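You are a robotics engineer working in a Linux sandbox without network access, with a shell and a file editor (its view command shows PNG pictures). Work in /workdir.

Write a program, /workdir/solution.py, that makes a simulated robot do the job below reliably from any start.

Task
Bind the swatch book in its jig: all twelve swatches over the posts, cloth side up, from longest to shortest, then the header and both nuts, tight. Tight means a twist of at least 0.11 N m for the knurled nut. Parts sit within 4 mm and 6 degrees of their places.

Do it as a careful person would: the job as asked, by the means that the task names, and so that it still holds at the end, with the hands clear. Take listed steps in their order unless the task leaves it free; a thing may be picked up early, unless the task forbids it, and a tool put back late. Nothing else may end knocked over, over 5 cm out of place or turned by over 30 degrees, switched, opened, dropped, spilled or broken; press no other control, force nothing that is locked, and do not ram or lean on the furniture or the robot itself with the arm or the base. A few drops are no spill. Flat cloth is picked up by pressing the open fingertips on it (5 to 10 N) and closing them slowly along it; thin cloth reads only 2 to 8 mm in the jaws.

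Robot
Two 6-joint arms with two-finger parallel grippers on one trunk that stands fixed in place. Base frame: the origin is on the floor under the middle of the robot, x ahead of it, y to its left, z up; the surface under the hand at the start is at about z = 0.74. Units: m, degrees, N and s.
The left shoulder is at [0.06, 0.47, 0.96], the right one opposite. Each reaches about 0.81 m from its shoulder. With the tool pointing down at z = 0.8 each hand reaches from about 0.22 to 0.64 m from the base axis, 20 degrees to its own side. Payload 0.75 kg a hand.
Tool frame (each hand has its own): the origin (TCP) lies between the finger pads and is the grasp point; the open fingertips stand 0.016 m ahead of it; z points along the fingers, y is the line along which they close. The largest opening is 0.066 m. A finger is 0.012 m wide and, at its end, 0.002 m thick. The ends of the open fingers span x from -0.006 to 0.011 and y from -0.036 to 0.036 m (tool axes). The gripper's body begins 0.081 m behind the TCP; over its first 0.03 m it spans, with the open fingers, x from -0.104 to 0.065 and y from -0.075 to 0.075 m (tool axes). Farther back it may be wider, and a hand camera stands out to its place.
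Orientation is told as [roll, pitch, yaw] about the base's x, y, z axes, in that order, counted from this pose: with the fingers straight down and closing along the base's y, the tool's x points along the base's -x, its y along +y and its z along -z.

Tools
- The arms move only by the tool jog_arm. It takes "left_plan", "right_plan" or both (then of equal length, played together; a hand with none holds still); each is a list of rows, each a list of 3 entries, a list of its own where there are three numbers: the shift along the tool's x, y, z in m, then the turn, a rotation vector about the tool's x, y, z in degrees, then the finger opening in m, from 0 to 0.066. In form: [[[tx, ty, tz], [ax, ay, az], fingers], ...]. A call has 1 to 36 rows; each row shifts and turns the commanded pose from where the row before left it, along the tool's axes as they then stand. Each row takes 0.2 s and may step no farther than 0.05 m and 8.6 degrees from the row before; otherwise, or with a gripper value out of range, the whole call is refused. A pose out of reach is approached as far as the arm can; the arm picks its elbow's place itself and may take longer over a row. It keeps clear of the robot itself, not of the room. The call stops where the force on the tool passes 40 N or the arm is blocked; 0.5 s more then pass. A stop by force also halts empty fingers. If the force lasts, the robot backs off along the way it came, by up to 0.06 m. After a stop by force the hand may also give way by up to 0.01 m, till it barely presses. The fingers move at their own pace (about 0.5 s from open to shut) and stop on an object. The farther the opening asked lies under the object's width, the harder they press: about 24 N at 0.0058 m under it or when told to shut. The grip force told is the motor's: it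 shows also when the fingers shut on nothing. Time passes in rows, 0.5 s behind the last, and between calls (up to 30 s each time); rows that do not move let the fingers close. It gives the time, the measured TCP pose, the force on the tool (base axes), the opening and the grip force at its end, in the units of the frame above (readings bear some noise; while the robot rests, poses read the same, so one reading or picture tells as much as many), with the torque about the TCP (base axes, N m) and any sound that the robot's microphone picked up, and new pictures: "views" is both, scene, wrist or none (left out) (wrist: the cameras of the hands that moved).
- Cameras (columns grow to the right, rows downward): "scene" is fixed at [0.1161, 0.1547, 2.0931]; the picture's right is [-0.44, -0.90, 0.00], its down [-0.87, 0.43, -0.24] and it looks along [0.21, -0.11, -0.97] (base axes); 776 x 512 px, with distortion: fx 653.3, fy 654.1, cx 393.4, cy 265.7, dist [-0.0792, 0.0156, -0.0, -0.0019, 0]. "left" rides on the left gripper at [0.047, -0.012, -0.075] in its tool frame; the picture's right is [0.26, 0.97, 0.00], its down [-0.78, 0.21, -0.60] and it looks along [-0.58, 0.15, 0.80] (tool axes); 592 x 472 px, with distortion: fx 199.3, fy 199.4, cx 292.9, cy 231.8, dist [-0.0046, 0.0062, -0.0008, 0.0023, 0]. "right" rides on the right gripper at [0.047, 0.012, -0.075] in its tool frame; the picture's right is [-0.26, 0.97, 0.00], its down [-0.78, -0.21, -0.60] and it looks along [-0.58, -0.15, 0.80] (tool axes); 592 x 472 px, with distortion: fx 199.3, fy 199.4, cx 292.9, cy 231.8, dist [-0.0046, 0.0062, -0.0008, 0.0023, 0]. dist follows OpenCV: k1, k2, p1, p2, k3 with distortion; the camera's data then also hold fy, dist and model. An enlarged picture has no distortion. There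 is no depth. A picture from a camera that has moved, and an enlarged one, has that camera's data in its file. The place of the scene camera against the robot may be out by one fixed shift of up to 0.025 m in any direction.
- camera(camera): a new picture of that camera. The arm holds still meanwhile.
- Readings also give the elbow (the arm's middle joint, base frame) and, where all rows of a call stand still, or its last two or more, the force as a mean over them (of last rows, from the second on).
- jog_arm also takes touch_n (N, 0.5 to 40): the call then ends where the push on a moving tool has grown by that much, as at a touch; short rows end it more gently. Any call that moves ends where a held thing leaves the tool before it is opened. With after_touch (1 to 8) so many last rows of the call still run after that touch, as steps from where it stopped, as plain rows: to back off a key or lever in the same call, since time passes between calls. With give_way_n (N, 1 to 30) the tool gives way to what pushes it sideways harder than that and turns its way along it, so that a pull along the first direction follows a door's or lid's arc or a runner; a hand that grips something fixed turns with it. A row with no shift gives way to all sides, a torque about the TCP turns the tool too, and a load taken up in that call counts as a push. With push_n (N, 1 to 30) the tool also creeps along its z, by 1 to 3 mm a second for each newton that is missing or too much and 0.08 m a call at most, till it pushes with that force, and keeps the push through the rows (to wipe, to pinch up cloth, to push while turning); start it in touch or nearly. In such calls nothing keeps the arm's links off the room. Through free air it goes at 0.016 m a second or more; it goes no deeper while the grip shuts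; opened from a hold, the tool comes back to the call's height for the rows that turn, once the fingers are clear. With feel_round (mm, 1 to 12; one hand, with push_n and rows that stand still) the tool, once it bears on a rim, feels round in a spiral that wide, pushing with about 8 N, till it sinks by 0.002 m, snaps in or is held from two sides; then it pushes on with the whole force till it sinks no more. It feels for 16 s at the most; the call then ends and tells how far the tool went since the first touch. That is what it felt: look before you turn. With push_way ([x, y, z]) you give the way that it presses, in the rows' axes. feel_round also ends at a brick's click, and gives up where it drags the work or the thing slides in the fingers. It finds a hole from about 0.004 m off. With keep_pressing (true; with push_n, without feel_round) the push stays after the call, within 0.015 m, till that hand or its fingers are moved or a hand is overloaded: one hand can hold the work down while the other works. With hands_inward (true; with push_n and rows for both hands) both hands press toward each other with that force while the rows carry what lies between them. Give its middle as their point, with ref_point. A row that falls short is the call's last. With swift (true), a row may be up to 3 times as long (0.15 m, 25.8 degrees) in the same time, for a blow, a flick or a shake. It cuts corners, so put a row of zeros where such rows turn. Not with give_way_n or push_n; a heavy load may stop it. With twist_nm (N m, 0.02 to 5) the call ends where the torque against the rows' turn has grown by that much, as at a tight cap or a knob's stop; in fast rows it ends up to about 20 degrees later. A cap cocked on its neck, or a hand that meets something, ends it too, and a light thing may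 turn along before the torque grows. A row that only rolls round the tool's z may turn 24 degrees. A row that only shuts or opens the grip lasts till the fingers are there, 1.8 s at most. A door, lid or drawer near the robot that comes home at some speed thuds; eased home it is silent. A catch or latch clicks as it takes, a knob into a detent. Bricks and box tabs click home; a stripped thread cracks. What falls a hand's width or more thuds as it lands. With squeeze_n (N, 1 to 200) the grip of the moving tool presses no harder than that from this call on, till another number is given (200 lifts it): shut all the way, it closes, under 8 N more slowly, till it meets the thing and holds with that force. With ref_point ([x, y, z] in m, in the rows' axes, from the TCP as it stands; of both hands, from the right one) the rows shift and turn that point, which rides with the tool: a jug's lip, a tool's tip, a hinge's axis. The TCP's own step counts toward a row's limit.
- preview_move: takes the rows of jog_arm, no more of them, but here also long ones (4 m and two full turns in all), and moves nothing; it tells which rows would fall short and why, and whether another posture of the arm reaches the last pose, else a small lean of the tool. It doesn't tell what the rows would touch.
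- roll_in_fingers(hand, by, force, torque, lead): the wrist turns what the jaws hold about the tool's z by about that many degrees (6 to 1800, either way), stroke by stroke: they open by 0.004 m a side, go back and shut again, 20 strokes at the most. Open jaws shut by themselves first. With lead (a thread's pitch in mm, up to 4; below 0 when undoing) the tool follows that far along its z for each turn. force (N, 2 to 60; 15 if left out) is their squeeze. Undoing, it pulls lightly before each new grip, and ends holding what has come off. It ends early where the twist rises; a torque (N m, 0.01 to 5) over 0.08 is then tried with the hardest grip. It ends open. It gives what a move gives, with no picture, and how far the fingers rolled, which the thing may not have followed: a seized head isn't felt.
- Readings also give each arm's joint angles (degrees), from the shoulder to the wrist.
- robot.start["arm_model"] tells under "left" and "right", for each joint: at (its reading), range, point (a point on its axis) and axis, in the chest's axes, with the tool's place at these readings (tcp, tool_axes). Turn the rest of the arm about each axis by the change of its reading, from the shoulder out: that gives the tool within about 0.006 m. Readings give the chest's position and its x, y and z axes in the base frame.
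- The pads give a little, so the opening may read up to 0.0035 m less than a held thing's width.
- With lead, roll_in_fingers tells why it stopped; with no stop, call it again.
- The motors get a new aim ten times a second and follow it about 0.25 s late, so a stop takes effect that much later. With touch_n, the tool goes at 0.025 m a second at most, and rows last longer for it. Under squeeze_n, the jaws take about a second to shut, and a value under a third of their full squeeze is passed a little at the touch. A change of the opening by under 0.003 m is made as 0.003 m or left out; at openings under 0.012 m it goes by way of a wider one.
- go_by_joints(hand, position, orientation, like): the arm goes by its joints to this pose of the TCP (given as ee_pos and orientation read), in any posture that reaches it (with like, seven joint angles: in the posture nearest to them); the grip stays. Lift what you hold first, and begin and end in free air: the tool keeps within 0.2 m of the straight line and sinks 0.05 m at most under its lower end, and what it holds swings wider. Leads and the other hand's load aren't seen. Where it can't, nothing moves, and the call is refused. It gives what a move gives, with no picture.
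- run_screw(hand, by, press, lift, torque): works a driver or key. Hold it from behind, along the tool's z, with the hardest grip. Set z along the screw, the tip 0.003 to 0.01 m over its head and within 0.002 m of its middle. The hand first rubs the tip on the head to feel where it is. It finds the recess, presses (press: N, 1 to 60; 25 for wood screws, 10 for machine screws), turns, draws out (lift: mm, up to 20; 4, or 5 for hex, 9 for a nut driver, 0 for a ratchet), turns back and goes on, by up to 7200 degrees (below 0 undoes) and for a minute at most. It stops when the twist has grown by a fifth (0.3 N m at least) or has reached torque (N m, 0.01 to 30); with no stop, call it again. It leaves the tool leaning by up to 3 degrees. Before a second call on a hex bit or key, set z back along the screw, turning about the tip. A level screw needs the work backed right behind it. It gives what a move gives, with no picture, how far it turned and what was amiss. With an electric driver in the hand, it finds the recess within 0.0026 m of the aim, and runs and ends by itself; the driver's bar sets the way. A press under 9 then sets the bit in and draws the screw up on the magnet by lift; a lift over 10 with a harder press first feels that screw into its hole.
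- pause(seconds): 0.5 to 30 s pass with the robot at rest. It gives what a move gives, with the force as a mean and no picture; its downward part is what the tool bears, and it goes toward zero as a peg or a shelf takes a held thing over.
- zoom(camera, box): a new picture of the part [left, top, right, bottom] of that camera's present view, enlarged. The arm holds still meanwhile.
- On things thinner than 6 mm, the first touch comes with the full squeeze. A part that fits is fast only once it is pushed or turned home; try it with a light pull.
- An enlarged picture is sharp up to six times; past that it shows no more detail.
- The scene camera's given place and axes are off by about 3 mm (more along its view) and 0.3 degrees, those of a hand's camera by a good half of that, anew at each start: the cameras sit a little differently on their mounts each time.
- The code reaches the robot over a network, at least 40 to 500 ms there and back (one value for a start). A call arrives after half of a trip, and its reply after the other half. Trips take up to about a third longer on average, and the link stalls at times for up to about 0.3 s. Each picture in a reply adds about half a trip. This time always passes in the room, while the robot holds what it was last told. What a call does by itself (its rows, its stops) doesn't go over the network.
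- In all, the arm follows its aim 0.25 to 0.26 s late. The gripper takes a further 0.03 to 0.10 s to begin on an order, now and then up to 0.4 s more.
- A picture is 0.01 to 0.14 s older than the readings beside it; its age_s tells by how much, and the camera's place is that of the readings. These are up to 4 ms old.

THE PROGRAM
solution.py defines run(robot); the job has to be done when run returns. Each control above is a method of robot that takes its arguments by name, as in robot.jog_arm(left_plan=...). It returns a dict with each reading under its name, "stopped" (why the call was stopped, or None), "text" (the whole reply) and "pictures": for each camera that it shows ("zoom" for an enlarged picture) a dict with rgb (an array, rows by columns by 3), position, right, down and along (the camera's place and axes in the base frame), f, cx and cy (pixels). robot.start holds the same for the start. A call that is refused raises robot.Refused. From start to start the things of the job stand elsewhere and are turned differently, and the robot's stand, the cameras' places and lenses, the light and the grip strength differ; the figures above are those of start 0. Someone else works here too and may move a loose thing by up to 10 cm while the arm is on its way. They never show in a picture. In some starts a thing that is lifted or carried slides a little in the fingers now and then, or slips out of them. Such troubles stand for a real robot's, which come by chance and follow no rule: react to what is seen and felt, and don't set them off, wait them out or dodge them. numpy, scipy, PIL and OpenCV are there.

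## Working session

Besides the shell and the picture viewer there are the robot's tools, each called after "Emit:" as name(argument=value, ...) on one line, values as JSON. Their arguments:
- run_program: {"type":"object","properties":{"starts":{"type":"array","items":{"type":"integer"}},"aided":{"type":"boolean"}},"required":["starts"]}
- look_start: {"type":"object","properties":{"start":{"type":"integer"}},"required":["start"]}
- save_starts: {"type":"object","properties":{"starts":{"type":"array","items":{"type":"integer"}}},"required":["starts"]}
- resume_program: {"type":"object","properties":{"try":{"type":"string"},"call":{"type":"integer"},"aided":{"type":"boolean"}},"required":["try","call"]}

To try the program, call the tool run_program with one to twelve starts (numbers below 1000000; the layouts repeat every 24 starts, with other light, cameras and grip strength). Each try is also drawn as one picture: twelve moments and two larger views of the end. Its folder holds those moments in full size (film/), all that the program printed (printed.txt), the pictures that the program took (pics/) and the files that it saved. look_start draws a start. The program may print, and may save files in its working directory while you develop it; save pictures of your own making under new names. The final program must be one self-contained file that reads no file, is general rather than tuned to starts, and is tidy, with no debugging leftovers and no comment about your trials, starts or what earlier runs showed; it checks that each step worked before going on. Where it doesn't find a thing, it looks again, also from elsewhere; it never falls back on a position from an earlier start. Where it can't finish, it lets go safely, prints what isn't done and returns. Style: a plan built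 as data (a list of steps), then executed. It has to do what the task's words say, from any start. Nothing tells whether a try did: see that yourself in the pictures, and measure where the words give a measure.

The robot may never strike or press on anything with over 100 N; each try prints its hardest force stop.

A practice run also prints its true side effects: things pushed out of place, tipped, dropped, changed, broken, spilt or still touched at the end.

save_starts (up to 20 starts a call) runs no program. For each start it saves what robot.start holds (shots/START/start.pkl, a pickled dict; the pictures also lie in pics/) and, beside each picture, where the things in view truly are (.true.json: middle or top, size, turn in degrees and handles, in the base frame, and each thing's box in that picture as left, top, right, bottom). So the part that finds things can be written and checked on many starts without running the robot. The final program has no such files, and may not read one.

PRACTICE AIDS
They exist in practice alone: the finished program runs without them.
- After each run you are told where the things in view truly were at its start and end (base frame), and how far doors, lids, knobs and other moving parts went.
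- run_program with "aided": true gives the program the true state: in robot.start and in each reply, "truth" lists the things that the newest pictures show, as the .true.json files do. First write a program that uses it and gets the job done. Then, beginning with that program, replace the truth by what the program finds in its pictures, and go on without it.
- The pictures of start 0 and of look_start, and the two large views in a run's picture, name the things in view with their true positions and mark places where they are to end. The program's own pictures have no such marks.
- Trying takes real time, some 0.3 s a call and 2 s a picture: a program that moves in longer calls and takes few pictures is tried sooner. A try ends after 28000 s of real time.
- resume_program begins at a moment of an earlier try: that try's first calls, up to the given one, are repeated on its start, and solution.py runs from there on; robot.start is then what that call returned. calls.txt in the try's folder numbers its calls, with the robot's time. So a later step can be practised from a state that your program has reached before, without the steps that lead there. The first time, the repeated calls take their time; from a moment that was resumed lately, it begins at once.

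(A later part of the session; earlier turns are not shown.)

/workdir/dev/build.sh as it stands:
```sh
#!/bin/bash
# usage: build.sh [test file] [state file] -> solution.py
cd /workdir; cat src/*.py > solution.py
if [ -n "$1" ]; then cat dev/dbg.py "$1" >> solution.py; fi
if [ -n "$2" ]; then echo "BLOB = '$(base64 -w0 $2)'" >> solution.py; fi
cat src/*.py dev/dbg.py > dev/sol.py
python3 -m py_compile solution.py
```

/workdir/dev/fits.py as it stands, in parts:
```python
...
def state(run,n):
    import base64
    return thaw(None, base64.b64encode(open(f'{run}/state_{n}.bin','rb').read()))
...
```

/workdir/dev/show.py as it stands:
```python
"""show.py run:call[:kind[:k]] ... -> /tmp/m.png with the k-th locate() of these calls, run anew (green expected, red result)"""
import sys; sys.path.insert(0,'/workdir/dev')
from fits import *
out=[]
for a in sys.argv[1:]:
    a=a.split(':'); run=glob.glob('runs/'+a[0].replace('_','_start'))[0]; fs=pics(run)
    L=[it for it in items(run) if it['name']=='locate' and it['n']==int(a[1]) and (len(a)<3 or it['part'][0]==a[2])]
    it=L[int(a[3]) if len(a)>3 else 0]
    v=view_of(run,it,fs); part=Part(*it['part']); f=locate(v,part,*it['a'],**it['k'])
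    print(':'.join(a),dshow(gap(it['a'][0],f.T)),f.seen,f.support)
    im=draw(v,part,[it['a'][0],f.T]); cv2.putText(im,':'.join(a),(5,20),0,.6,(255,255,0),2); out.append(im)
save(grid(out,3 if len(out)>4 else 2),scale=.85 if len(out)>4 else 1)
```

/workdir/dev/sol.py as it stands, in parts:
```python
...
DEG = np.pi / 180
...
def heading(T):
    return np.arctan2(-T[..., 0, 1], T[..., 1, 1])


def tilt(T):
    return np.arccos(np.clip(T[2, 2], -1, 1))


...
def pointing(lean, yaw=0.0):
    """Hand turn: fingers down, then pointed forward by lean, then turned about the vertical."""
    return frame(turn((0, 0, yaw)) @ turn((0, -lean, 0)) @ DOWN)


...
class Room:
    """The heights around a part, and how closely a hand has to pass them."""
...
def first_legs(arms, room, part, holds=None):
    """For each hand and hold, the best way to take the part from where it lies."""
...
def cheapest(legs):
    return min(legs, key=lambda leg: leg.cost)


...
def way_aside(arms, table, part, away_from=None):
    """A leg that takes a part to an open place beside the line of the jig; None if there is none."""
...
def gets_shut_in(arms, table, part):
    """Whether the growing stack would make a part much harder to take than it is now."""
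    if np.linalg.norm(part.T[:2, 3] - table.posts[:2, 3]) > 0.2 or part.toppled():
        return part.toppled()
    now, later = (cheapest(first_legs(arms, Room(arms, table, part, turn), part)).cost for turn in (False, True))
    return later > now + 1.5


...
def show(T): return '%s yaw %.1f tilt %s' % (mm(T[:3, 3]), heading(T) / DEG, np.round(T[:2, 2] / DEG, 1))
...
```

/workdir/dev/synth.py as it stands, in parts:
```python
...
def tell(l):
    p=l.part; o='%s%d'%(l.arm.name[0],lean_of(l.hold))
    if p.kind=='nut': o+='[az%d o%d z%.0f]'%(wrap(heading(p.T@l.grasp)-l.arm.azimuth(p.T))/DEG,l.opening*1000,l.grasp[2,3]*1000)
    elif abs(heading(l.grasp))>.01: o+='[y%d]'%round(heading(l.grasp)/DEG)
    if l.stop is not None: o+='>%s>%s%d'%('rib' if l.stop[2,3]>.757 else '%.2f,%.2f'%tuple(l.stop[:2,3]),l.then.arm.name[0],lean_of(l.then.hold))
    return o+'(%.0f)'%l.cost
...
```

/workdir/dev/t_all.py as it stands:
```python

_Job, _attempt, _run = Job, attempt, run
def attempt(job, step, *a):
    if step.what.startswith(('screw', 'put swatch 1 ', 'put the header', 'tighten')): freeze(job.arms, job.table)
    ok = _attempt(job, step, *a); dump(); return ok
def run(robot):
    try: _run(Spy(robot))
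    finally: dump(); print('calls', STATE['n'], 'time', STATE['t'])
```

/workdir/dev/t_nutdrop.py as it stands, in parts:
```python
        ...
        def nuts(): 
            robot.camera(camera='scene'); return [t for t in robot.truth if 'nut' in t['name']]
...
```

Emit:
run_program(starts=[116,117,118,119,120,121,122,123], aided=true)

```text
start 116: the program ran to its end; ended at 1378 s after 881 calls; force stops 0; side effects: none; picture: runs/036_start116/film.png
truly, at the start (base frame, m): black swatch middle [0.35, -0.107, 0.756], turned -84.0 degrees; brown swatch middle [0.399, 0.377, 0.756], turned -103.0 degrees; red swatch middle [0.359, -0.194, 0.756], turned -84.0 degrees; orange swatch middle [0.379, 0.291, 0.756], turned -103.0 degrees; yellow swatch middle [0.367, -0.282, 0.756], turned -84.0 degrees; green swatch middle [0.358, 0.205, 0.756], turned -103.0 degrees; teal swatch middle [0.533, -0.177, 0.756], turned -84.0 degrees; blue swatch middle [0.549, 0.251, 0.756], turned -103.0 degrees; purple swatch middle [0.524, -0.09, 0.756], turned -84.0 degrees; pink swatch middle [0.541, -0.265, 0.756], turned -84.0 degrees; beige swatch middle [0.569, 0.337, 0.756], turned -103.0 degrees; white swatch middle [0.529, 0.165, 0.756], turned -103.0 degrees; book header middle [0.301, 0.004, 0.745], turned -25.0 degrees; knurled nut middle [0.603, -0.096, 0.748], turned -131.0 degrees; knurled nut middle [0.623, -0.239, 0.748], turned -158.0 degrees; ribbed board middle [0.446, -0.186, 0.747], turned -84.0 degrees
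truly, at the end (base frame, m): black swatch middle [0.454, 0.022, 0.757], turned -90.0 degrees; brown swatch middle [0.459, 0.023, 0.762], turned -91.0 degrees; red swatch middle [0.464, 0.022, 0.767], turned -90.0 degrees; orange swatch middle [0.47, 0.021, 0.772], turned -90.0 degrees; yellow swatch middle [0.474, 0.022, 0.777], turned -91.0 degrees; green swatch middle [0.479, 0.022, 0.782], turned -91.0 degrees; teal swatch middle [0.484, 0.022, 0.787], turned -91.0 degrees; blue swatch middle [0.489, 0.022, 0.792], turned -91.0 degrees; purple swatch middle [0.494, 0.021, 0.797], turned -91.0 degrees; pink swatch middle [0.499, 0.022, 0.802], turned -91.0 degrees; beige swatch middle [0.504, 0.021, 0.807], turned -91.0 degrees; white swatch middle [0.509, 0.022, 0.812], turned -92.0 degrees; book header middle [0.519, 0.022, 0.819], turned -92.0 degrees; knurled nut middle [0.528, 0.041, 0.832], turned -93.0 degrees; knurled nut middle [0.528, 0.001, 0.832], turned -101.0 degrees
The book is bound.
calls 881 time 1376.0

start 117: the program ran to its end; ended at 1798 s after 1127 calls; force stops 2, the hardest at 40 N; side effects: none; picture: runs/036_start117/film.png
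truly, at the start (base frame, m): black swatch middle [0.367, -0.049, 0.756], turned -95.0 degrees; brown swatch middle [0.374, 0.401, 0.756], turned -88.0 degrees; red swatch middle [0.36, -0.136, 0.756], turned -95.0 degrees; orange swatch middle [0.377, 0.313, 0.756], turned -88.0 degrees; yellow swatch middle [0.352, -0.224, 0.756], turned -95.0 degrees; green swatch middle [0.379, 0.225, 0.756], turned -88.0 degrees; teal swatch middle [0.534, -0.151, 0.756], turned -95.0 degrees; blue swatch middle [0.552, 0.318, 0.756], turned -88.0 degrees; purple swatch middle [0.541, -0.063, 0.756], turned -95.0 degrees; pink swatch middle [0.527, -0.239, 0.756], turned -95.0 degrees; beige swatch middle [0.549, 0.406, 0.756], turned -88.0 degrees; white swatch middle [0.554, 0.23, 0.756], turned -88.0 degrees; book header middle [0.294, 0.031, 0.745], turned 174.0 degrees; knurled nut middle [0.577, 0.1, 0.748], turned 164.0 degrees; knurled nut middle [0.664, -0.144, 0.748], turned -20.0 degrees; ribbed board middle [0.447, -0.144, 0.747], turned -95.0 degrees
truly, at the end (base frame, m): black swatch middle [0.454, 0.069, 0.757], turned -91.0 degrees; brown swatch middle [0.459, 0.07, 0.762], turned -91.0 degrees; red swatch middle [0.464, 0.069, 0.767], turned -91.0 degrees; orange swatch middle [0.47, 0.069, 0.772], turned -90.0 degrees; yellow swatch middle [0.474, 0.069, 0.777], turned -90.0 degrees; green swatch middle [0.479, 0.07, 0.782], turned -90.0 degrees; teal swatch middle [0.484, 0.069, 0.787], turned -91.0 degrees; blue swatch middle [0.489, 0.069, 0.792], turned -91.0 degrees; purple swatch middle [0.494, 0.069, 0.797], turned -91.0 degrees; pink swatch middle [0.499, 0.069, 0.802], turned -91.0 degrees; beige swatch middle [0.504, 0.069, 0.807], turned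 -91.0 degrees; white swatch middle [0.51, 0.069, 0.812], turned -91.0 degrees; book header middle [0.52, 0.07, 0.819], turned -92.0 degrees; knurled nut middle [0.584, 0.095, 0.748], turned 92.0 degrees; knurled nut middle [0.528, 0.049, 0.832], turned 1.0 degrees
Trouble with the step 'clear the ground round the jig': stopped in row 6 (left hand): the force on the tool passed its limit at 40 N (the readings are from after the stop); the commanded pose is now the measured one
Trouble with the step 'screw the left nut down': the left nut is not where it was
Trouble with the step 'screw the left nut down': no hand can bring the left nut to the posts
Trouble with the step 'screw the left nut down': the left nut is not where it was
Trouble with the step 'screw the left nut down': no hand can bring the left nut to the posts
Trouble with the step 'screw the left nut down': the left nut is not where it was
Trouble with the step 'tighten the left nut': no hand can bring the left nut to the posts
Trouble with the step 'tighten the left nut': the left nut is not where it was
Trouble with the step 'tighten the left nut': no hand can bring the left nut to the posts
Trouble with the step 'tighten the left nut': the left nut is not where it was
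Trouble with the step 'tighten the left nut': no hand can bring the left nut to the posts
Trouble with the step 'retighten the left nut': the left nut is not where it was
Trouble with the step 'retighten the left nut': no hand can bring the left nut to the posts
Trouble with the step 'retighten the left nut': the left nut is not where it was
Trouble with the step 'retighten the left nut': the left nut is not where it was
Trouble with the step 'retighten the left nut': the left nut is not where it was
Not done: screw the left nut down; tighten the left nut; retighten the left nut
calls 1127 time 1795.1

start 118: the program ran to its end; ended at 1706 s after 1020 calls; force stops 0; side effects: none; picture: runs/036_start118/film.png
truly, at the start (base frame, m): black swatch middle [0.397, -0.08, 0.756], turned -87.0 degrees; brown swatch middle [0.462, 0.4, 0.756], turned -96.0 degrees; red swatch middle [0.402, -0.168, 0.756], turned -87.0 degrees; orange swatch middle [0.454, 0.313, 0.756], turned -96.0 degrees; yellow swatch middle [0.407, -0.256, 0.756], turned -87.0 degrees; green swatch middle [0.445, 0.225, 0.756], turned -96.0 degrees; teal swatch middle [0.577, -0.159, 0.756], turned -87.0 degrees; blue swatch middle [0.628, 0.295, 0.756], turned -96.0 degrees; purple swatch middle [0.572, -0.071, 0.756], turned -87.0 degrees; pink swatch middle [0.581, -0.247, 0.756], turned -87.0 degrees; beige swatch middle [0.637, 0.383, 0.756], turned -96.0 degrees; white swatch middle [0.619, 0.208, 0.756], turned -96.0 degrees; book header middle [0.355, 0.125, 0.745], turned 124.0 degrees; knurled nut middle [0.715, -0.214, 0.748], turned 81.0 degrees; knurled nut middle [0.653, 0.107, 0.748], turned 50.0 degrees; swatch book back middle [0.502, 0.07,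 0.791], turned -90.0 degrees
truly, at the end (base frame, m): black swatch middle [0.504, 0.072, 0.757], turned -92.0 degrees; brown swatch middle [0.509, 0.071, 0.762], turned -91.0 degrees; red swatch middle [0.513, 0.072, 0.767], turned -92.0 degrees; orange swatch middle [0.519, 0.069, 0.772], turned -90.0 degrees; yellow swatch middle [0.524, 0.07, 0.777], turned -91.0 degrees; green swatch middle [0.529, 0.07, 0.782], turned -91.0 degrees; teal swatch middle [0.533, 0.071, 0.787], turned -91.0 degrees; blue swatch middle [0.539, 0.069, 0.792], turned -91.0 degrees; purple swatch middle [0.543, 0.069, 0.797], turned -91.0 degrees; pink swatch middle [0.549, 0.07, 0.802], turned -90.0 degrees; beige swatch middle [0.553, 0.07, 0.807], turned -91.0 degrees; white swatch middle [0.558, 0.07, 0.812], turned -91.0 degrees; book header middle [0.568, 0.07, 0.819], turned -92.0 degrees; knurled nut middle [0.577, 0.05, 0.832], turned 163.0 degrees; knurled nut middle [0.578, 0.09, 0.832], turned 113.0 degrees
The book is bound.
calls 1020 time 1702.0

start 119: the program ran to its end; ended at 1724 s after 1015 calls; force stops 0; side effects: none; picture: runs/036_start119/film.png
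truly, at the start (base frame, m): black swatch middle [0.431, -0.021, 0.756], turned -88.0 degrees; brown swatch middle [0.412, 0.453, 0.756], turned -93.0 degrees; red swatch middle [0.434, -0.109, 0.756], turned -88.0 degrees; orange swatch middle [0.408, 0.366, 0.756], turned -93.0 degrees; yellow swatch middle [0.437, -0.197, 0.756], turned -88.0 degrees; green swatch middle [0.403, 0.278, 0.756], turned -93.0 degrees; teal swatch middle [0.609, -0.104, 0.756], turned -88.0 degrees; blue swatch middle [0.583, 0.357, 0.756], turned -93.0 degrees; purple swatch middle [0.606, -0.016, 0.756], turned -88.0 degrees; pink swatch middle [0.611, -0.191, 0.756], turned -88.0 degrees; beige swatch middle [0.587, 0.445, 0.756], turned -93.0 degrees; white swatch middle [0.578, 0.269, 0.756], turned -93.0 degrees; book header middle [0.358, 0.148, 0.745], turned 76.0 degrees; knurled nut middle [0.559, 0.519, 0.748], turned 137.0 degrees; knurled nut middle [0.632, 0.049, 0.748], turned -135.0 degrees; swatch book back middle [0.502, 0.12, 0.791], turned -90.0 degrees
truly, at the end (base frame, m): black swatch middle [0.504, 0.119, 0.757], turned -90.0 degrees; brown swatch middle [0.51, 0.118, 0.762], turned -89.0 degrees; red swatch middle [0.514, 0.121, 0.767], turned -92.0 degrees; orange swatch middle [0.52, 0.121, 0.772], turned -91.0 degrees; yellow swatch middle [0.525, 0.12, 0.777], turned -91.0 degrees; green swatch middle [0.53, 0.121, 0.782], turned -91.0 degrees; teal swatch middle [0.535, 0.12, 0.787], turned -91.0 degrees; blue swatch middle [0.539, 0.121, 0.792], turned -91.0 degrees; purple swatch middle [0.544, 0.12, 0.797], turned -92.0 degrees; pink swatch middle [0.549, 0.12, 0.802], turned -92.0 degrees; beige swatch middle [0.554, 0.121, 0.807], turned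 -92.0 degrees; white swatch middle [0.559, 0.12, 0.812], turned -92.0 degrees; book header middle [0.57, 0.12, 0.819], turned -93.0 degrees; knurled nut middle [0.579, 0.139, 0.832], turned 114.0 degrees; knurled nut middle [0.578, 0.099, 0.832], turned -178.0 degrees
The book is bound.
calls 1015 time 1720.6

start 120: the program ran to its end; ended at 1583 s after 1054 calls; force stops 0; side effects: none; picture: runs/036_start120/film.png
truly, at the start (base frame, m): black swatch middle [0.356, -0.136, 0.756], turned -88.0 degrees; brown swatch middle [0.369, 0.341, 0.756], turned -85.0 degrees; red swatch middle [0.359, -0.224, 0.756], turned -88.0 degrees; orange swatch middle [0.376, 0.253, 0.756], turned -85.0 degrees; yellow swatch middle [0.361, -0.312, 0.756], turned -88.0 degrees; green swatch middle [0.384, 0.166, 0.756], turned -85.0 degrees; teal swatch middle [0.534, -0.218, 0.756], turned -88.0 degrees; blue swatch middle [0.551, 0.269, 0.756], turned -85.0 degrees; purple swatch middle [0.531, -0.131, 0.756], turned -88.0 degrees; pink swatch middle [0.536, -0.306, 0.756], turned -88.0 degrees; beige swatch middle [0.543, 0.357, 0.756], turned -85.0 degrees; white swatch middle [0.558, 0.181, 0.756], turned -85.0 degrees; book header middle [0.63, -0.1, 0.745], turned -56.0 degrees; knurled nut middle [0.633, 0.242, 0.748], turned -74.0 degrees; knurled nut middle [0.617, 0.023, 0.748], turned 77.0 degrees; ribbed board middle [0.446, -0.221, 0.747], turned -88.0 degrees
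truly, at the end (base frame, m): black swatch middle [0.454, 0.019, 0.757], turned -90.0 degrees; brown swatch middle [0.459, 0.019, 0.762], turned -90.0 degrees; red swatch middle [0.464, 0.021, 0.767], turned -92.0 degrees; orange swatch middle [0.469, 0.022, 0.772], turned -92.0 degrees; yellow swatch middle [0.474, 0.019, 0.777], turned -90.0 degrees; green swatch middle [0.478, 0.019, 0.782], turned -90.0 degrees; teal swatch middle [0.484, 0.02, 0.787], turned -91.0 degrees; blue swatch middle [0.488, 0.02, 0.792], turned -90.0 degrees; purple swatch middle [0.493, 0.02, 0.797], turned -90.0 degrees; pink swatch middle [0.498, 0.02, 0.802], turned -90.0 degrees; beige swatch middle [0.503, 0.02, 0.807], turned -90.0 degrees; white swatch middle [0.508, 0.02, 0.812], turned -91.0 degrees; book header middle [0.518, 0.02, 0.819], turned -91.0 degrees; knurled nut middle [0.527, -0.001, 0.832], turned -101.0 degrees; knurled nut middle [0.528, 0.039, 0.832], turned 88.0 degrees
Trouble with the step 'put swatch 7 over the posts': swatch 7 sits too far askew in the fingers
The book is bound.
calls 1054 time 1581.0

start 121: the program ran to its end; ended at 1310 s after 894 calls; force stops 0; side effects: none; picture: runs/036_start121/film.png
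truly, at the start (base frame, m): black swatch middle [0.346, -0.02, 0.756], turned -90.0 degrees; brown swatch middle [0.363, 0.43, 0.756], turned -101.0 degrees; red swatch middle [0.347, -0.108, 0.756], turned -90.0 degrees; orange swatch middle [0.346, 0.343, 0.756], turned -101.0 degrees; yellow swatch middle [0.348, -0.196, 0.756], turned -90.0 degrees; green swatch middle [0.329, 0.257, 0.756], turned -101.0 degrees; teal swatch middle [0.522, -0.107, 0.756], turned -90.0 degrees; blue swatch middle [0.518, 0.31, 0.756], turned -101.0 degrees; purple swatch middle [0.521, -0.019, 0.756], turned -90.0 degrees; pink swatch middle [0.523, -0.195, 0.756], turned -90.0 degrees; beige swatch middle [0.535, 0.396, 0.756], turned -101.0 degrees; white swatch middle [0.501, 0.224, 0.756], turned -101.0 degrees; book header middle [0.242, 0.123, 0.745], turned -149.0 degrees; knurled nut middle [0.298, 0.056, 0.748], turned 30.0 degrees; knurled nut middle [0.623, 0.374, 0.748], turned -79.0 degrees; swatch book back middle [0.402, 0.12, 0.791], turned -90.0 degrees
truly, at the end (base frame, m): black swatch middle [0.405, 0.121, 0.757], turned -91.0 degrees; brown swatch middle [0.409, 0.121, 0.762], turned -91.0 degrees; red swatch middle [0.414, 0.12, 0.767], turned -91.0 degrees; orange swatch middle [0.419, 0.12, 0.772], turned -91.0 degrees; yellow swatch middle [0.425, 0.12, 0.777], turned -91.0 degrees; green swatch middle [0.43, 0.121, 0.782], turned -91.0 degrees; teal swatch middle [0.434, 0.121, 0.787], turned -91.0 degrees; blue swatch middle [0.439, 0.121, 0.792], turned -91.0 degrees; purple swatch middle [0.444, 0.121, 0.797], turned -91.0 degrees; pink swatch middle [0.449, 0.121, 0.802], turned -91.0 degrees; beige swatch middle [0.454, 0.12, 0.807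], turned -91.0 degrees; white swatch middle [0.459, 0.12, 0.812], turned -91.0 degrees; book header middle [0.469, 0.12, 0.819], turned -91.0 degrees; knurled nut middle [0.478, 0.099, 0.832], turned 88.0 degrees; knurled nut middle [0.479, 0.139, 0.832], turned -87.0 degrees; swatch book back middle [0.402, 0.12, 0.791], turned -91.0 degrees
The book is bound.
calls 894 time 1308.0

start 122: the program ran to its end; ended at 1284 s after 886 calls; force stops 0; side effects: none; picture: runs/036_start122/film.png
truly, at the start (base frame, m): black swatch middle [0.35, -0.115, 0.756], turned -92.0 degrees; brown swatch middle [0.363, 0.346, 0.756], turned -84.0 degrees; red swatch middle [0.347, -0.203, 0.756], turned -92.0 degrees; orange swatch middle [0.373, 0.258, 0.756], turned -84.0 degrees; yellow swatch middle [0.343, -0.291, 0.756], turned -92.0 degrees; green swatch middle [0.382, 0.171, 0.756], turned -84.0 degrees; teal swatch middle [0.522, -0.21, 0.756], turned -92.0 degrees; blue swatch middle [0.546, 0.278, 0.756], turned -84.0 degrees; purple swatch middle [0.525, -0.122, 0.756], turned -92.0 degrees; pink swatch middle [0.518, -0.298, 0.756], turned -92.0 degrees; beige swatch middle [0.537, 0.366, 0.756], turned -84.0 degrees; white swatch middle [0.556, 0.191, 0.756], turned -84.0 degrees; book header middle [0.314, 0.065, 0.745], turned -88.0 degrees; knurled nut middle [0.639, -0.029, 0.748], turned 80.0 degrees; knurled nut middle [0.645, 0.076, 0.748], turned 55.0 degrees; swatch book back middle [0.452, 0.02, 0.791], turned -90.0 degrees
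truly, at the end (base frame, m): black swatch middle [0.453, 0.02, 0.757], turned -91.0 degrees; brown swatch middle [0.459, 0.021, 0.762], turned -91.0 degrees; red swatch middle [0.463, 0.021, 0.767], turned -91.0 degrees; orange swatch middle [0.468, 0.021, 0.772], turned -91.0 degrees; yellow swatch middle [0.474, 0.02, 0.777], turned -91.0 degrees; green swatch middle [0.478, 0.02, 0.782], turned -91.0 degrees; teal swatch middle [0.483, 0.02, 0.787], turned -91.0 degrees; blue swatch middle [0.488, 0.02, 0.792], turned -91.0 degrees; purple swatch middle [0.494, 0.02, 0.797], turned -91.0 degrees; pink swatch middle [0.498, 0.021, 0.802], turned -91.0 degrees; beige swatch middle [0.503, 0.02, 0.807], turned -92.0 degrees; white swatch middle [0.508, 0.02, 0.812], turned -91.0 degrees; book header middle [0.518, 0.02, 0.819], turned -92.0 degrees; knurled nut middle [0.527, -0.001, 0.832], turned 129.0 degrees; knurled nut middle [0.528, 0.039, 0.832], turned 40.0 degrees
The book is bound.
calls 886 time 1281.5

start 123: the program ran to its end; ended at 1556 s after 917 calls; force stops 0; side effects: none; picture: runs/036_start123/film.png
truly, at the start (base frame, m): black swatch middle [0.361, -0.116, 0.756], turned -69.0 degrees; brown swatch middle [0.38, 0.373, 0.756], turned -92.0 degrees; red swatch middle [0.392, -0.199, 0.756], turned -69.0 degrees; orange swatch middle [0.377, 0.285, 0.756], turned -92.0 degrees; yellow swatch middle [0.423, -0.281, 0.756], turned -69.0 degrees; green swatch middle [0.375, 0.197, 0.756], turned -92.0 degrees; teal swatch middle [0.556, -0.137, 0.756], turned -69.0 degrees; blue swatch middle [0.552, 0.28, 0.756], turned -92.0 degrees; purple swatch middle [0.525, -0.055, 0.756], turned -69.0 degrees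; pink swatch middle [0.587, -0.22, 0.756], turned -69.0 degrees; beige swatch middle [0.555, 0.368, 0.756], turned -92.0 degrees; white swatch middle [0.55, 0.192, 0.756], turned -92.0 degrees; book header middle [0.292, 0.124, 0.745], turned -144.0 degrees; knurled nut middle [0.664, -0.113, 0.748], turned -67.0 degrees; knurled nut middle [0.614, 0.091, 0.748], turned -72.0 degrees; swatch book back middle [0.452, 0.07, 0.791], turned -90.0 degrees
truly, at the end (base frame, m): black swatch middle [0.454, 0.071, 0.757], turned -91.0 degrees; brown swatch middle [0.459, 0.071, 0.762], turned -91.0 degrees; red swatch middle [0.464, 0.071, 0.767], turned -91.0 degrees; orange swatch middle [0.47, 0.07, 0.772], turned -91.0 degrees; yellow swatch middle [0.474, 0.071, 0.777], turned -91.0 degrees; green swatch middle [0.48, 0.07, 0.782], turned -91.0 degrees; teal swatch middle [0.484, 0.071, 0.787], turned -91.0 degrees; blue swatch middle [0.489, 0.071, 0.792], turned -91.0 degrees; purple swatch middle [0.494, 0.07, 0.797], turned -91.0 degrees; pink swatch middle [0.5, 0.07, 0.802], turned -91.0 degrees; beige swatch middle [0.504, 0.07, 0.807], turned -91.0 degrees; white swatch middle [0.509, 0.071, 0.812], turned -91.0 degrees; book header middle [0.519, 0.07, 0.819], turned -91.0 degrees; knurled nut middle [0.528, 0.049, 0.832], turned -58.0 degrees; knurled nut middle [0.528, 0.089, 0.832], turned -15.0 degrees
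The book is bound.
calls 917 time 1551.9
```

```bash
cd /workdir; grep -v "   fit" runs/036_start117/notes.txt | sed -n '20,75p' | cut -c1-200
```

```text
40 t70 cal right 3 fingers 0.97 [ 3.4 -0.2  0.2] before [0.3 0.6 0.4] rms 0.10
42 t73 cal right 5 fingers 1.00 [ 3.5 -0.2  0.2] before [ 0.6 -0.5 -0.8] rms 0.10
44 t75 cal right 2 fingers 0.90 [ 3.4 -0.2  0.3] before [ 1.9  1.7 -2.1] rms 0.10
46 t79 cal right 5 fingers 1.00 [ 3.5 -0.3  0.1] before [ 0.2 -0.3 -0.3] rms 0.11
46 t79 errors [ 0.68  0.13 -0.15 -3.31  0.25  1.51] [-9.6  1.2 -0.2] [0.13 0.02 0.21] [ 0.9  0.4 -0.5] [-0.02  0.05  0.01 -0.25  0.02  0.19 -0.02  0.13]
46 t79 ==== STEP look the table over 0
54 t84 ==== STEP clear the ground round the jig 0
54 t84 == LEG the left nut left cost 6.7 lean 18 [566.9  97.3 756. ] yaw 0.0 tilt [-0. -0.] STOP [616. 240. 756.] yaw -30.0 tilt [0. 0.]
56 t98   refit the left nut False
58 t100   refit the left nut [ 0.3 -0.3  0.1] [ 0.  -0.3  0. ]
61 t104   refit the left nut False
63 t107   refit the left nut False
65 t109   refit the left nut [ 0.3  0.  -0.3] [-0.1 -0.3  0. ]
67 t113   down 0.0 [0.1 0.5 0.1] {}
68 t114   grip 15.8 26.2 [ 1.8 -1.   0.1]
70 t115   inspect [ 5.  -4.6 -8.5] [ 0.8 27.8 -0.2] at [570.6  92.1 775.8] yaw -0.8 tilt [27.2 -0.9] depth 1.2
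72 t119   inspect [-5.7  5.   5. ] [ -0.2 -28.5  -0. ] at [575.9 101.4 816.2] yaw 1.0 tilt [-29.8   1.7] depth 7.0
73 t123    settle 0 [22.8  4.2 32. ] 0.9
74 t125    settle 1 [24.6  4.8 30.7] 1.1
75 t127 !!!! Stopped('stopped in row 6 (left hand): the force on the tool passed its limit at 40 N (the readings are from after the stop); the commanded pose is now the measured one')
82 t139    settle 0 [ -2.4  13.4 -12.3] 0.2
83 t141    settle 1 [ -3.4 -11.2   5.3] 0.2
84 t142    settle 2 [-6.6 -7.2 -4.4] 0.3
97 t154   moved the left nut True [573.7  92.7 756. ] yaw 0.0 tilt [0. 0.]
97 t154 ==== STEP clear the ground round the jig 1
97 t154 ==== STEP put swatch 1 over the posts 0
97 t154 == LEG swatch 1 left cost 0.9 lean 15 [431.1 -57.  759. ] yaw -4.9 tilt [-0.  0.] 
99 t168   refit swatch 1 [ 1.  -0.9 -0.9] [ 0.2 -0.2  0.1]
101 t169   refit swatch 1 [0.  0.2 0.2] [ 0.3 -0.2  0.1]
102 t171   down 5.0 [ 0.1 -4.6  5.3] {}
103 t172   grip 56.9 32.9 [-0.2 -4.   3.9]
105 t173   inspect [ 0.1  0.1 -0.6] [ 1.1 -0.2 -0.1] at [428.6 -65.1 785.7] yaw -6.3 tilt [-0.1 -0.3] depth 4.1
108 t178   inspect [ 0.1  0.  -0.1] [0.1 0.  0.1] at [490.7  66.5 823.9] yaw -0.4 tilt [0.1 0.2] depth 4.0
108 t178    post score 1.49 fall 155
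108 t178    post score 1.78 fall 135
108 t178   posts [-0.4 -1.3 -0. ]
110 t181   inspect [ 0.  0. -0.] [ 0.  -0.1 -0. ] at [517.1  64.6 847.3] yaw -0.4 tilt [-0.3 -0. ] depth 3.9
110 t181    settle 0 [-0.9 -1.   5.2] 0.1
111 t182    settle 1 [-1.5 -1.1  0.1] 0.1
112 t183    settle 2 [-1.5 -0.3 -0.8] 0.0
113 t184    lowered [-0.4 -0.4  1.6]
114 t184   inspect [-0.3  0.2  5.1] [ 0.2 -3.8  0.2] at [517.3  65.4 837.1] yaw 0.1 tilt [-3.9  0.2] depth 4.1
114 t184   DEPTH swatch 1 left 0 8.0 0.8 [-0.8 -0.5]
115 t190    lowered [ 0.4  1.3 -3.7]
116 t190   inspect [-0.1  0.   0.2] [-0.  -0.1 -0. ] at [517.8  67.1 832.3] yaw 0.1 tilt [-3.9 -0.7] depth 4.1
116 t190   DEPTH swatch 1 left 1.3 8.0 5.5 [-0.4  1.1]
117 t192    lowered [ 2.  -0.7  2.4]
118 t192   inspect [0.  0.3 4.1] [ 0.1 -3.1  0.2] at [519.9  65.  827.9] yaw 0.7 tilt [-4.7  1.3] depth 4.1
118 t192   DEPTH swatch 1 left 0 17.0 9.6 [ 1.8 -1. ]
119 t198    lowered [ 2.4 -0.9  0.7]
120 t198   inspect [0.  0.1 1.2] [ 0.  -0.9  0.1] at [520.4  65.1 827.5] yaw 0.4 tilt [-4.9  0.7] depth 4.2
120 t198   DEPTH swatch 1 left 1.3 17.0 10.2 [ 2.2 -0.9]
121 t204    lowered [ 2.2 -1.4  4.6]
122 t204   inspect [-0.2 -0.   0.2] [-0.  -0.1 -0. ] at [520.1  64.4 831.4] yaw 0.2 tilt [-4.5  0.4] depth 4.2
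122 t204   DEPTH swatch 1 left 2.0 17.0 6.4 [ 1.9 -1.6]
123 t211    lowered [ 0.2 -0.8 -3. ]
```

```bash
cd /workdir; grep -E "^(5[4-9]|6[0-9]|7[0-9]|8[0-9]) " runs/036_start117/notes.txt | cut -c1-200; python3 dev/show.py 036_117:56:nut:0 036_117:58:nut:0 036_117:61:nut:0 036_117:65:nut:0 036_117:70:nut:0 036_117:72:nut:0
```

```text
54 t84 ==== STEP clear the ground round the jig 0
54 t84 == LEG the left nut left cost 6.7 lean 18 [566.9  97.3 756. ] yaw 0.0 tilt [-0. -0.] STOP [616. 240. 756.] yaw -30.0 tilt [0. 0.]
56 t98     fit the left nut 0.31 [ 0.  -0.2 -0. ] [ 0.  0. -0.] [0.   0.25] [0. 1.]
56 t98     fit the left nut 0.31 [ 0.  -0.2 -0. ] [ 0.1  0.  -0. ] [0.   0.25] [0. 1.]
56 t98     fit the left nut 0.31 [-0.   0.3  0. ] [0.1 0.  0. ] [0.   0.25] [0. 1.]
56 t98     fit the left nut 0.00 [0. 0. 0.] [ 0. -0.  0.] [0. 0.] [0. 0.]
56 t98     fit the left nut 0.47 [ 1.8 -0.3 -0.2] [6.7 0.1 0. ] [0.12 0.25] [1. 1.]
56 t98     fit the left nut 0.00 [ 0. -0.  0.] [ 0. -0.  0.] [0. 0.] [0. 0.]
56 t98   refit the left nut False
58 t100     fit the left nut 1.00 [ 0.3 -0.3  0.1] [ 0.  -0.3  0. ] [1. 1.] [1. 1.]
58 t100   refit the left nut [ 0.3 -0.3  0.1] [ 0.  -0.3  0. ]
61 t104     fit the left nut 0.00 [ 0. -0.  0.] [0. 0. 0.] [0. 0.] [0. 0.]
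61 t104     fit the left nut 0.00 [ 0. -0.  0.] [0. 0. 0.] [0. 0.] [0. 0.]
61 t104     fit the left nut 0.00 [ 0. -0.  0.] [0. 0. 0.] [0. 0.] [0. 0.]
61 t104     fit the left nut 0.00 [0. 0. 0.] [0. 0. 0.] [0. 0.] [0. 0.]
61 t104     fit the left nut 0.00 [ 0. -0.  0.] [0. 0. 0.] [0. 0.] [0. 0.]
61 t104     fit the left nut 0.00 [ 0. -0.  0.] [0. 0. 0.] [0. 0.] [0. 0.]
61 t104   refit the left nut False
63 t107     fit the left nut 0.00 [0. 0. 0.] [ 0. -0. -0.] [0. 0.] [0. 0.]
63 t107     fit the left nut 0.00 [0. 0. 0.] [ 0. -0. -0.] [0. 0.] [0. 0.]
63 t107     fit the left nut 0.00 [0. 0. 0.] [ 0. -0. -0.] [0. 0.] [0. 0.]
63 t107     fit the left nut 0.00 [0. 0. 0.] [ 0. -0. -0.] [0. 0.] [0. 0.]
63 t107     fit the left nut 0.00 [0. 0. 0.] [ 0. -0. -0.] [0. 0.] [0. 0.]
63 t107     fit the left nut 0.00 [ 0. -0.  0.] [ 0. -0. -0.] [0. 0.] [0. 0.]
63 t107   refit the left nut False
65 t109     fit the left nut 1.00 [ 0.3  0.  -0.3] [-0.1 -0.3  0. ] [1. 1.] [1. 1.]
65 t109   refit the left nut [ 0.3  0.  -0.3] [-0.1 -0.3  0. ]
67 t113   down 0.0 [0.1 0.5 0.1] {}
68 t114   grip 15.8 26.2 [ 1.8 -1.   0.1]
70 t115     fit the left nut 0.54 [1.1 0.  0.2] [-2.1 -0.5  0. ] [0.83 0.54] [0.55 0.53]
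70 t115     fit the left nut 0.58 [ 0.1 -4.3  0.2] [-1.2 -1.1 -0. ] [0.62 0.89] [0.33 0.76]
70 t115     fit the left nut 0.56 [ 0.3 -1.9 -4.3] [ 2.   5.5 -0. ] [0.79 0.82] [0.42 0.7 ]
70 t115     fit the left nut 0.62 [ 0.6 -2.1  0.5] [ 5.2 -0.4 -0. ] [0.75 0.89] [0.5  0.72]
70 t115     fit the left nut 0.43 [ 1.2  0.3 -0.5] [-2.   1.1  0. ] [0.83 0.54] [0.4  0.47]
70 t115     fit the left nut 0.55 [ 2.5 -3.6 -1.3] [-2.  3.  0.] [0.67 0.89] [0.38 0.68]
70 t115     fit the left nut 0.49 [ 2.3  1.3 -2.3] [-2.7  4.9  0. ] [0.75 0.64] [0.39 0.61]
70 t115     fit the left nut 0.45 [-1.4 -2.6  4.1] [ 1.9 -1.  -0. ] [0.79 0.89] [0.32 0.56]
70 t115     fit the left nut 0.71 [-4.7 -5.5 -0.6] [-1.1 -0.6  0. ] [0.62 0.89] [0.47 0.88]
70 t115     fit the left nut 0.72 [-1.5 -4.9  1.6] [-0.4  5.1  0. ] [0.62 0.89] [0.6 0.8]
70 t115     fit the left nut 0.55 [ 1.4 -3.9  1.4] [-5.2  0.4  0. ] [0.67 0.75] [0.38 0.71]
70 t115     fit the left nut 0.68 [-0.7 -4.1  1.3] [-1.   2.8 -0. ] [0.79 1.  ] [0.63 0.71]
70 t115     fit the left nut 0.56 [ 1.6 -4.7 -3.6] [2. 2. 0.] [0.62 0.86] [0.47 0.62]
70 t115     fit the left nut 0.77 [ 2.2 -4.6 -2. ] [0.8 1.8 0. ] [0.58 0.93] [0.64 0.85]
70 t115   inspect [ 5.  -4.6 -8.5] [ 0.8 27.8 -0.2] at [570.6  92.1 775.8] yaw -0.8 tilt [27.2 -0.9] depth 1.2
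72 t119     fit the left nut 1.00 [-5.7  5.   5. ] [ -0.2 -28.5  -0. ] [0.83 0.54] [1. 1.]
72 t119   inspect [-5.7  5.   5. ] [ -0.2 -28.5  -0. ] at [575.9 101.4 816.2] yaw 1.0 tilt [-29.8   1.7] depth 7.0
73 t123    settle 0 [22.8  4.2 32. ] 0.9
74 t125    settle 1 [24.6  4.8 30.7] 1.1
75 t127 !!!! Stopped('stopped in row 6 (left hand): the force on the tool passed its limit at 40 N (the readings are from after the stop); the commanded pose is now the measured one')
82 t139    settle 0 [ -2.4  13.4 -12.3] 0.2
83 t141    settle 1 [ -3.4 -11.2   5.3] 0.2
84 t142    settle 2 [-6.6 -7.2 -4.4] 0.3
036_117:56:nut:0 [ 0.  -0.2 -0. ] [ 0.  0. -0.] [0.   0.25] [0. 1.]
036_117:58:nut:0 [ 0.3 -0.3  0.1] [ 0.  -0.3  0. ] [1. 1.] [1. 1.]
036_117:61:nut:0 [ 0. -0.  0.] [0. 0. 0.] [0. 0.] [0. 0.]
036_117:65:nut:0 [ 0.3  0.  -0.3] [-0.1 -0.3  0. ] [1. 1.] [1. 1.]
036_117:70:nut:0 [1.1 0.  0.2] [-2.1 -0.5  0. ] [0.83 0.54] [0.55 0.53]
036_117:72:nut:0 [-5.7  5.   5. ] [ -0.2 -28.5  -0. ] [0.83 0.54] [1. 1.]
```

View /tmp/m.png

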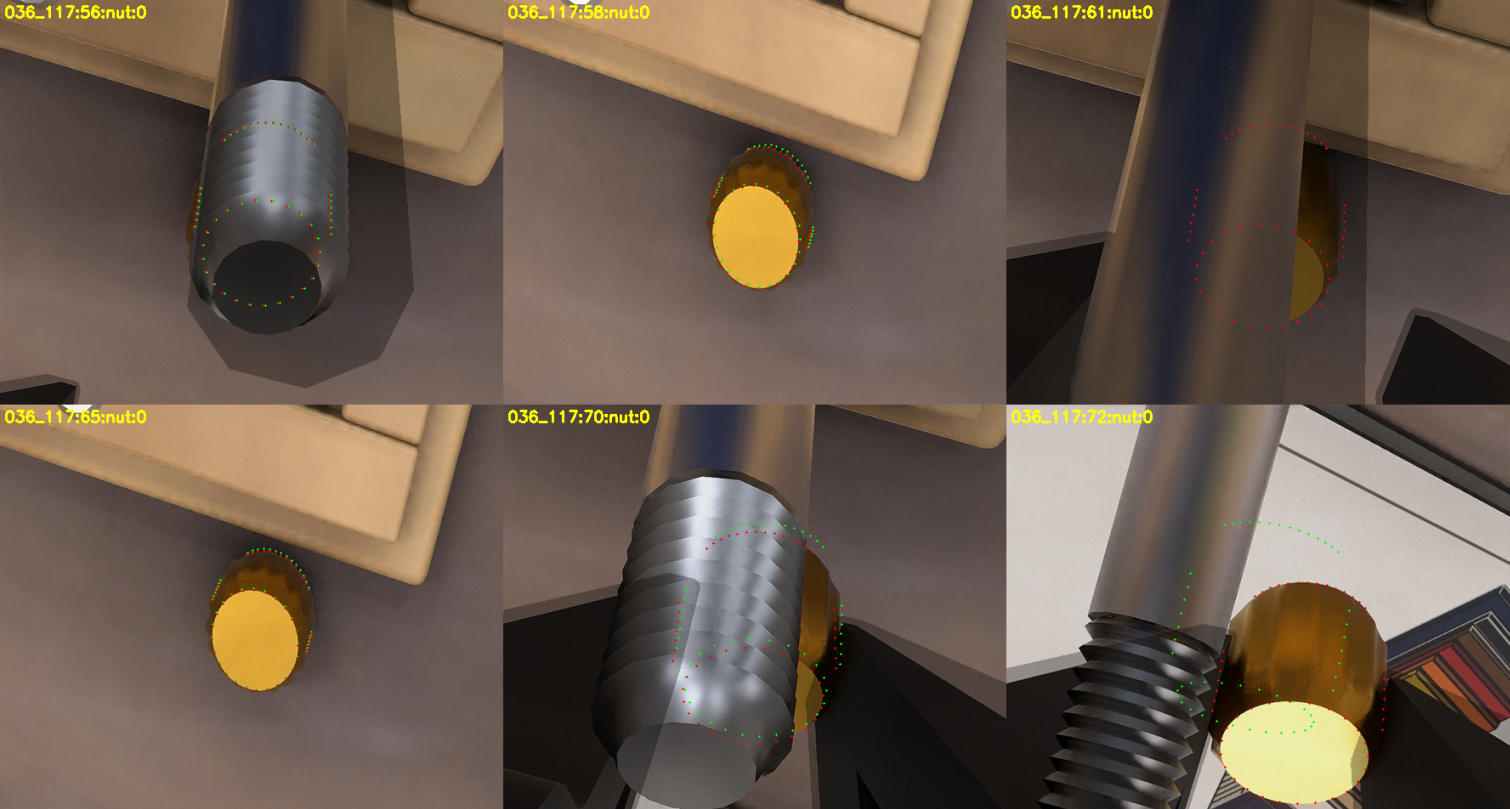

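```bash
cd /workdir; dev/build.sh dev/t_all.py; cat > /tmp/p2.py <<'EOF'
import sys,time,re; sys.path.insert(0,'/workdir/dev')
from fits import *
from synth import tell
arms,tb=state('runs/036_start117',97)
part=tb.nuts[0]; print(show(part.T), show(tb.posts))
for turn_ in (False,True):
    l=cheapest(first_legs(arms,Room(arms,tb,part,turn_),part)); print(turn_,l.cost,l.arm.name,tilt(l.hold@pointing(0).T)/DEG,l.opening, l.grasp is not None and heading(part.T@l.grasp)/DEG)
print(gets_shut_in(arms,tb,part)); l=way_aside(arms,tb,part); print(l and tell(l))
EOF
python3 /tmp/p2.py; grep -v "   fit" runs/036_start117/notes.txt | grep -A40 "STEP screw the left nut down 0" | cut -c1-170 | head -50
```

```text
[573.7  92.7 756. ] yaw 0.0 tilt [0. 0.] [518.5  67.2 833. ] yaw -0.1 tilt [0. 0.]
False 3.118837448492587 left 36.0 0.0246 -57.27775629445217
True 3.5337898811157573 left 36.0 0.0246 -81.27775629445169
False
l36[az-21 o24 z-7]>0.62,0.24>l24(3)
608 t943 ==== STEP screw the left nut down 0
608 t943 == LEG the left nut left cost 3.7 lean 33 [573.7  92.7 756. ] yaw 0.0 tilt [0. 0.] 
610 t949   refit the left nut False
612 t952   refit the left nut False
614 t954   refit the left nut False
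614 t954 !!!! Trouble('the left nut is not where it was')
624 t962   moved the left nut True [573.8  92.8 756. ] yaw 0.0 tilt [0. 0.]
624 t962 ==== STEP screw the left nut down 1
638 t993 !!!! Trouble('no hand can bring the left nut to the posts')
648 t1004   moved the left nut True [573.7  92.8 756. ] yaw 0.0 tilt [0. 0.]
648 t1004 ==== STEP screw the left nut down 2
648 t1004 == LEG the left nut left cost 3.7 lean 33 [573.7  92.8 756. ] yaw 0.0 tilt [0. 0.] 
650 t1016   refit the left nut False
652 t1018   refit the left nut False
654 t1020   refit the left nut False
654 t1020 !!!! Trouble('the left nut is not where it was')
664 t1028   moved the left nut True [573.8  92.8 756. ] yaw 0.0 tilt [0. 0.]
664 t1028 ==== STEP screw the left nut down 3
678 t1059 !!!! Trouble('no hand can bring the left nut to the posts')
688 t1070   moved the left nut True [573.7  92.8 756. ] yaw 0.0 tilt [0. 0.]
688 t1070 ==== STEP screw the left nut down 4
688 t1070 == LEG the left nut left cost 3.7 lean 33 [573.7  92.8 756. ] yaw 0.0 tilt [0. 0.] 
690 t1081   refit the left nut False
692 t1084   refit the left nut False
694 t1086   refit the left nut False
694 t1086 !!!! Trouble('the left nut is not where it was')
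704 t1095   moved the left nut True [573.7  92.8 756. ] yaw 0.0 tilt [0. 0.]
704 t1095 ==== STEP tighten the left nut 0
716 t1122 !!!! Trouble('no hand can bring the left nut to the posts')
726 t1132   moved the left nut True [573.8  92.8 756. ] yaw 0.0 tilt [0. 0.]
726 t1132 ==== STEP tighten the left nut 1
726 t1132 == LEG the left nut left cost 3.7 lean 33 [573.8  92.8 756. ] yaw 0.0 tilt [0. 0.] 
728 t1143   refit the left nut False
730 t1145   refit the left nut False
732 t1148   refit the left nut False
732 t1148 !!!! Trouble('the left nut is not where it was')
742 t1156   moved the left nut True [573.8  92.8 756. ] yaw 0.0 tilt [0. 0.]
742 t1156 ==== STEP tighten the left nut 2
754 t1182 !!!! Trouble('no hand can bring the left nut to the posts')
764 t1192   moved the left nut True [573.7  92.8 756. ] yaw 0.0 tilt [0. 0.]
764 t1192 ==== STEP tighten the left nut 3
```

```bash
cd /workdir; grep -E "^(61[0-4]) " runs/036_start117/notes.txt | cut -c1-200; python3 dev/show.py 036_117:610:nut:0 036_117:612:nut:0 036_117:614:nut:0 
```

```text
610 t949     fit the left nut 0.38 [ 1.2  3.1 -0.1] [-0.3  1.  -0. ] [1. 1.] [0.38 0.39]
610 t949     fit the left nut 0.44 [ 1.5  2.5 -0.7] [-6.8  0.  -0. ] [1. 1.] [0.38 0.5 ]
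610 t949     fit the left nut 0.44 [ 0.6 -1.4 -0.8] [ 9.7 -4.5 -0. ] [1. 1.] [0.38 0.5 ]
610 t949     fit the left nut 0.45 [1.  3.8 3.2] [7.2 1.6 0. ] [1. 1.] [0.5  0.39]
610 t949     fit the left nut 0.30 [ 0.4 -1.  -0.8] [ 8.   1.6 -0. ] [1. 1.] [0.42 0.18]
610 t949     fit the left nut 0.43 [-1.1 -1.5 -1.4] [ 2.2 -5.2  0. ] [1. 1.] [0.33 0.54]
610 t949   refit the left nut False
612 t952     fit the left nut 0.41 [ 1.7  0.5 -0.1] [-0.4 -0.1  0. ] [1. 1.] [0.29 0.54]
612 t952     fit the left nut 0.41 [0.9 2.2 1.7] [-6.5 -3.6  0. ] [1. 1.] [0.29 0.54]
612 t952     fit the left nut 0.42 [ 2.2 -0.  -2. ] [-3.6  1.8 -0. ] [1. 1.] [0.42 0.43]
612 t952     fit the left nut 0.44 [1.5 3.7 2.5] [3. 1. 0.] [1. 1.] [0.38 0.5 ]
612 t952     fit the left nut 0.40 [-8.6 -3.  -2.4] [-4.9 -3.6 -0. ] [1. 1.] [0.33 0.46]
612 t952     fit the left nut 0.42 [ 1.8 -0.5  1.9] [ 2.4 -3.6  0. ] [1. 1.] [0.38 0.46]
612 t952   refit the left nut False
614 t954     fit the left nut 0.40 [1.2 1.9 0.1] [-0.1  0.9 -0. ] [1. 1.] [0.33 0.46]
614 t954     fit the left nut 0.41 [-1.1  1.4  1.9] [-0.2 -5.3 -0. ] [1. 1.] [0.46 0.36]
614 t954     fit the left nut 0.46 [1.  1.5 0.9] [-2.1  0.8  0. ] [1. 1.] [0.42 0.5 ]
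614 t954     fit the left nut 0.46 [ 2.  -1.  -0.8] [ 9.2 -4.  -0. ] [1. 1.] [0.46 0.46]
614 t954     fit the left nut 0.48 [ 1.9 -0.3 -2.9] [-1.7  1.8  0. ] [1. 1.] [0.42 0.54]
614 t954     fit the left nut 0.40 [1.7 0.5 2. ] [3.2 0.7 0. ] [1. 1.] [0.38 0.43]
614 t954   refit the left nut False
614 t954 !!!! Trouble('the left nut is not where it was')
036_117:610:nut:0 [ 1.2  3.1 -0.1] [-0.3  1.  -0. ] [1. 1.] [0.38 0.39]
036_117:612:nut:0 [ 1.7  0.5 -0.1] [-0.4 -0.1  0. ] [1. 1.] [0.29 0.54]
036_117:614:nut:0 [1.2 1.9 0.1] [-0.1  0.9 -0. ] [1. 1.] [0.33 0.46]
```

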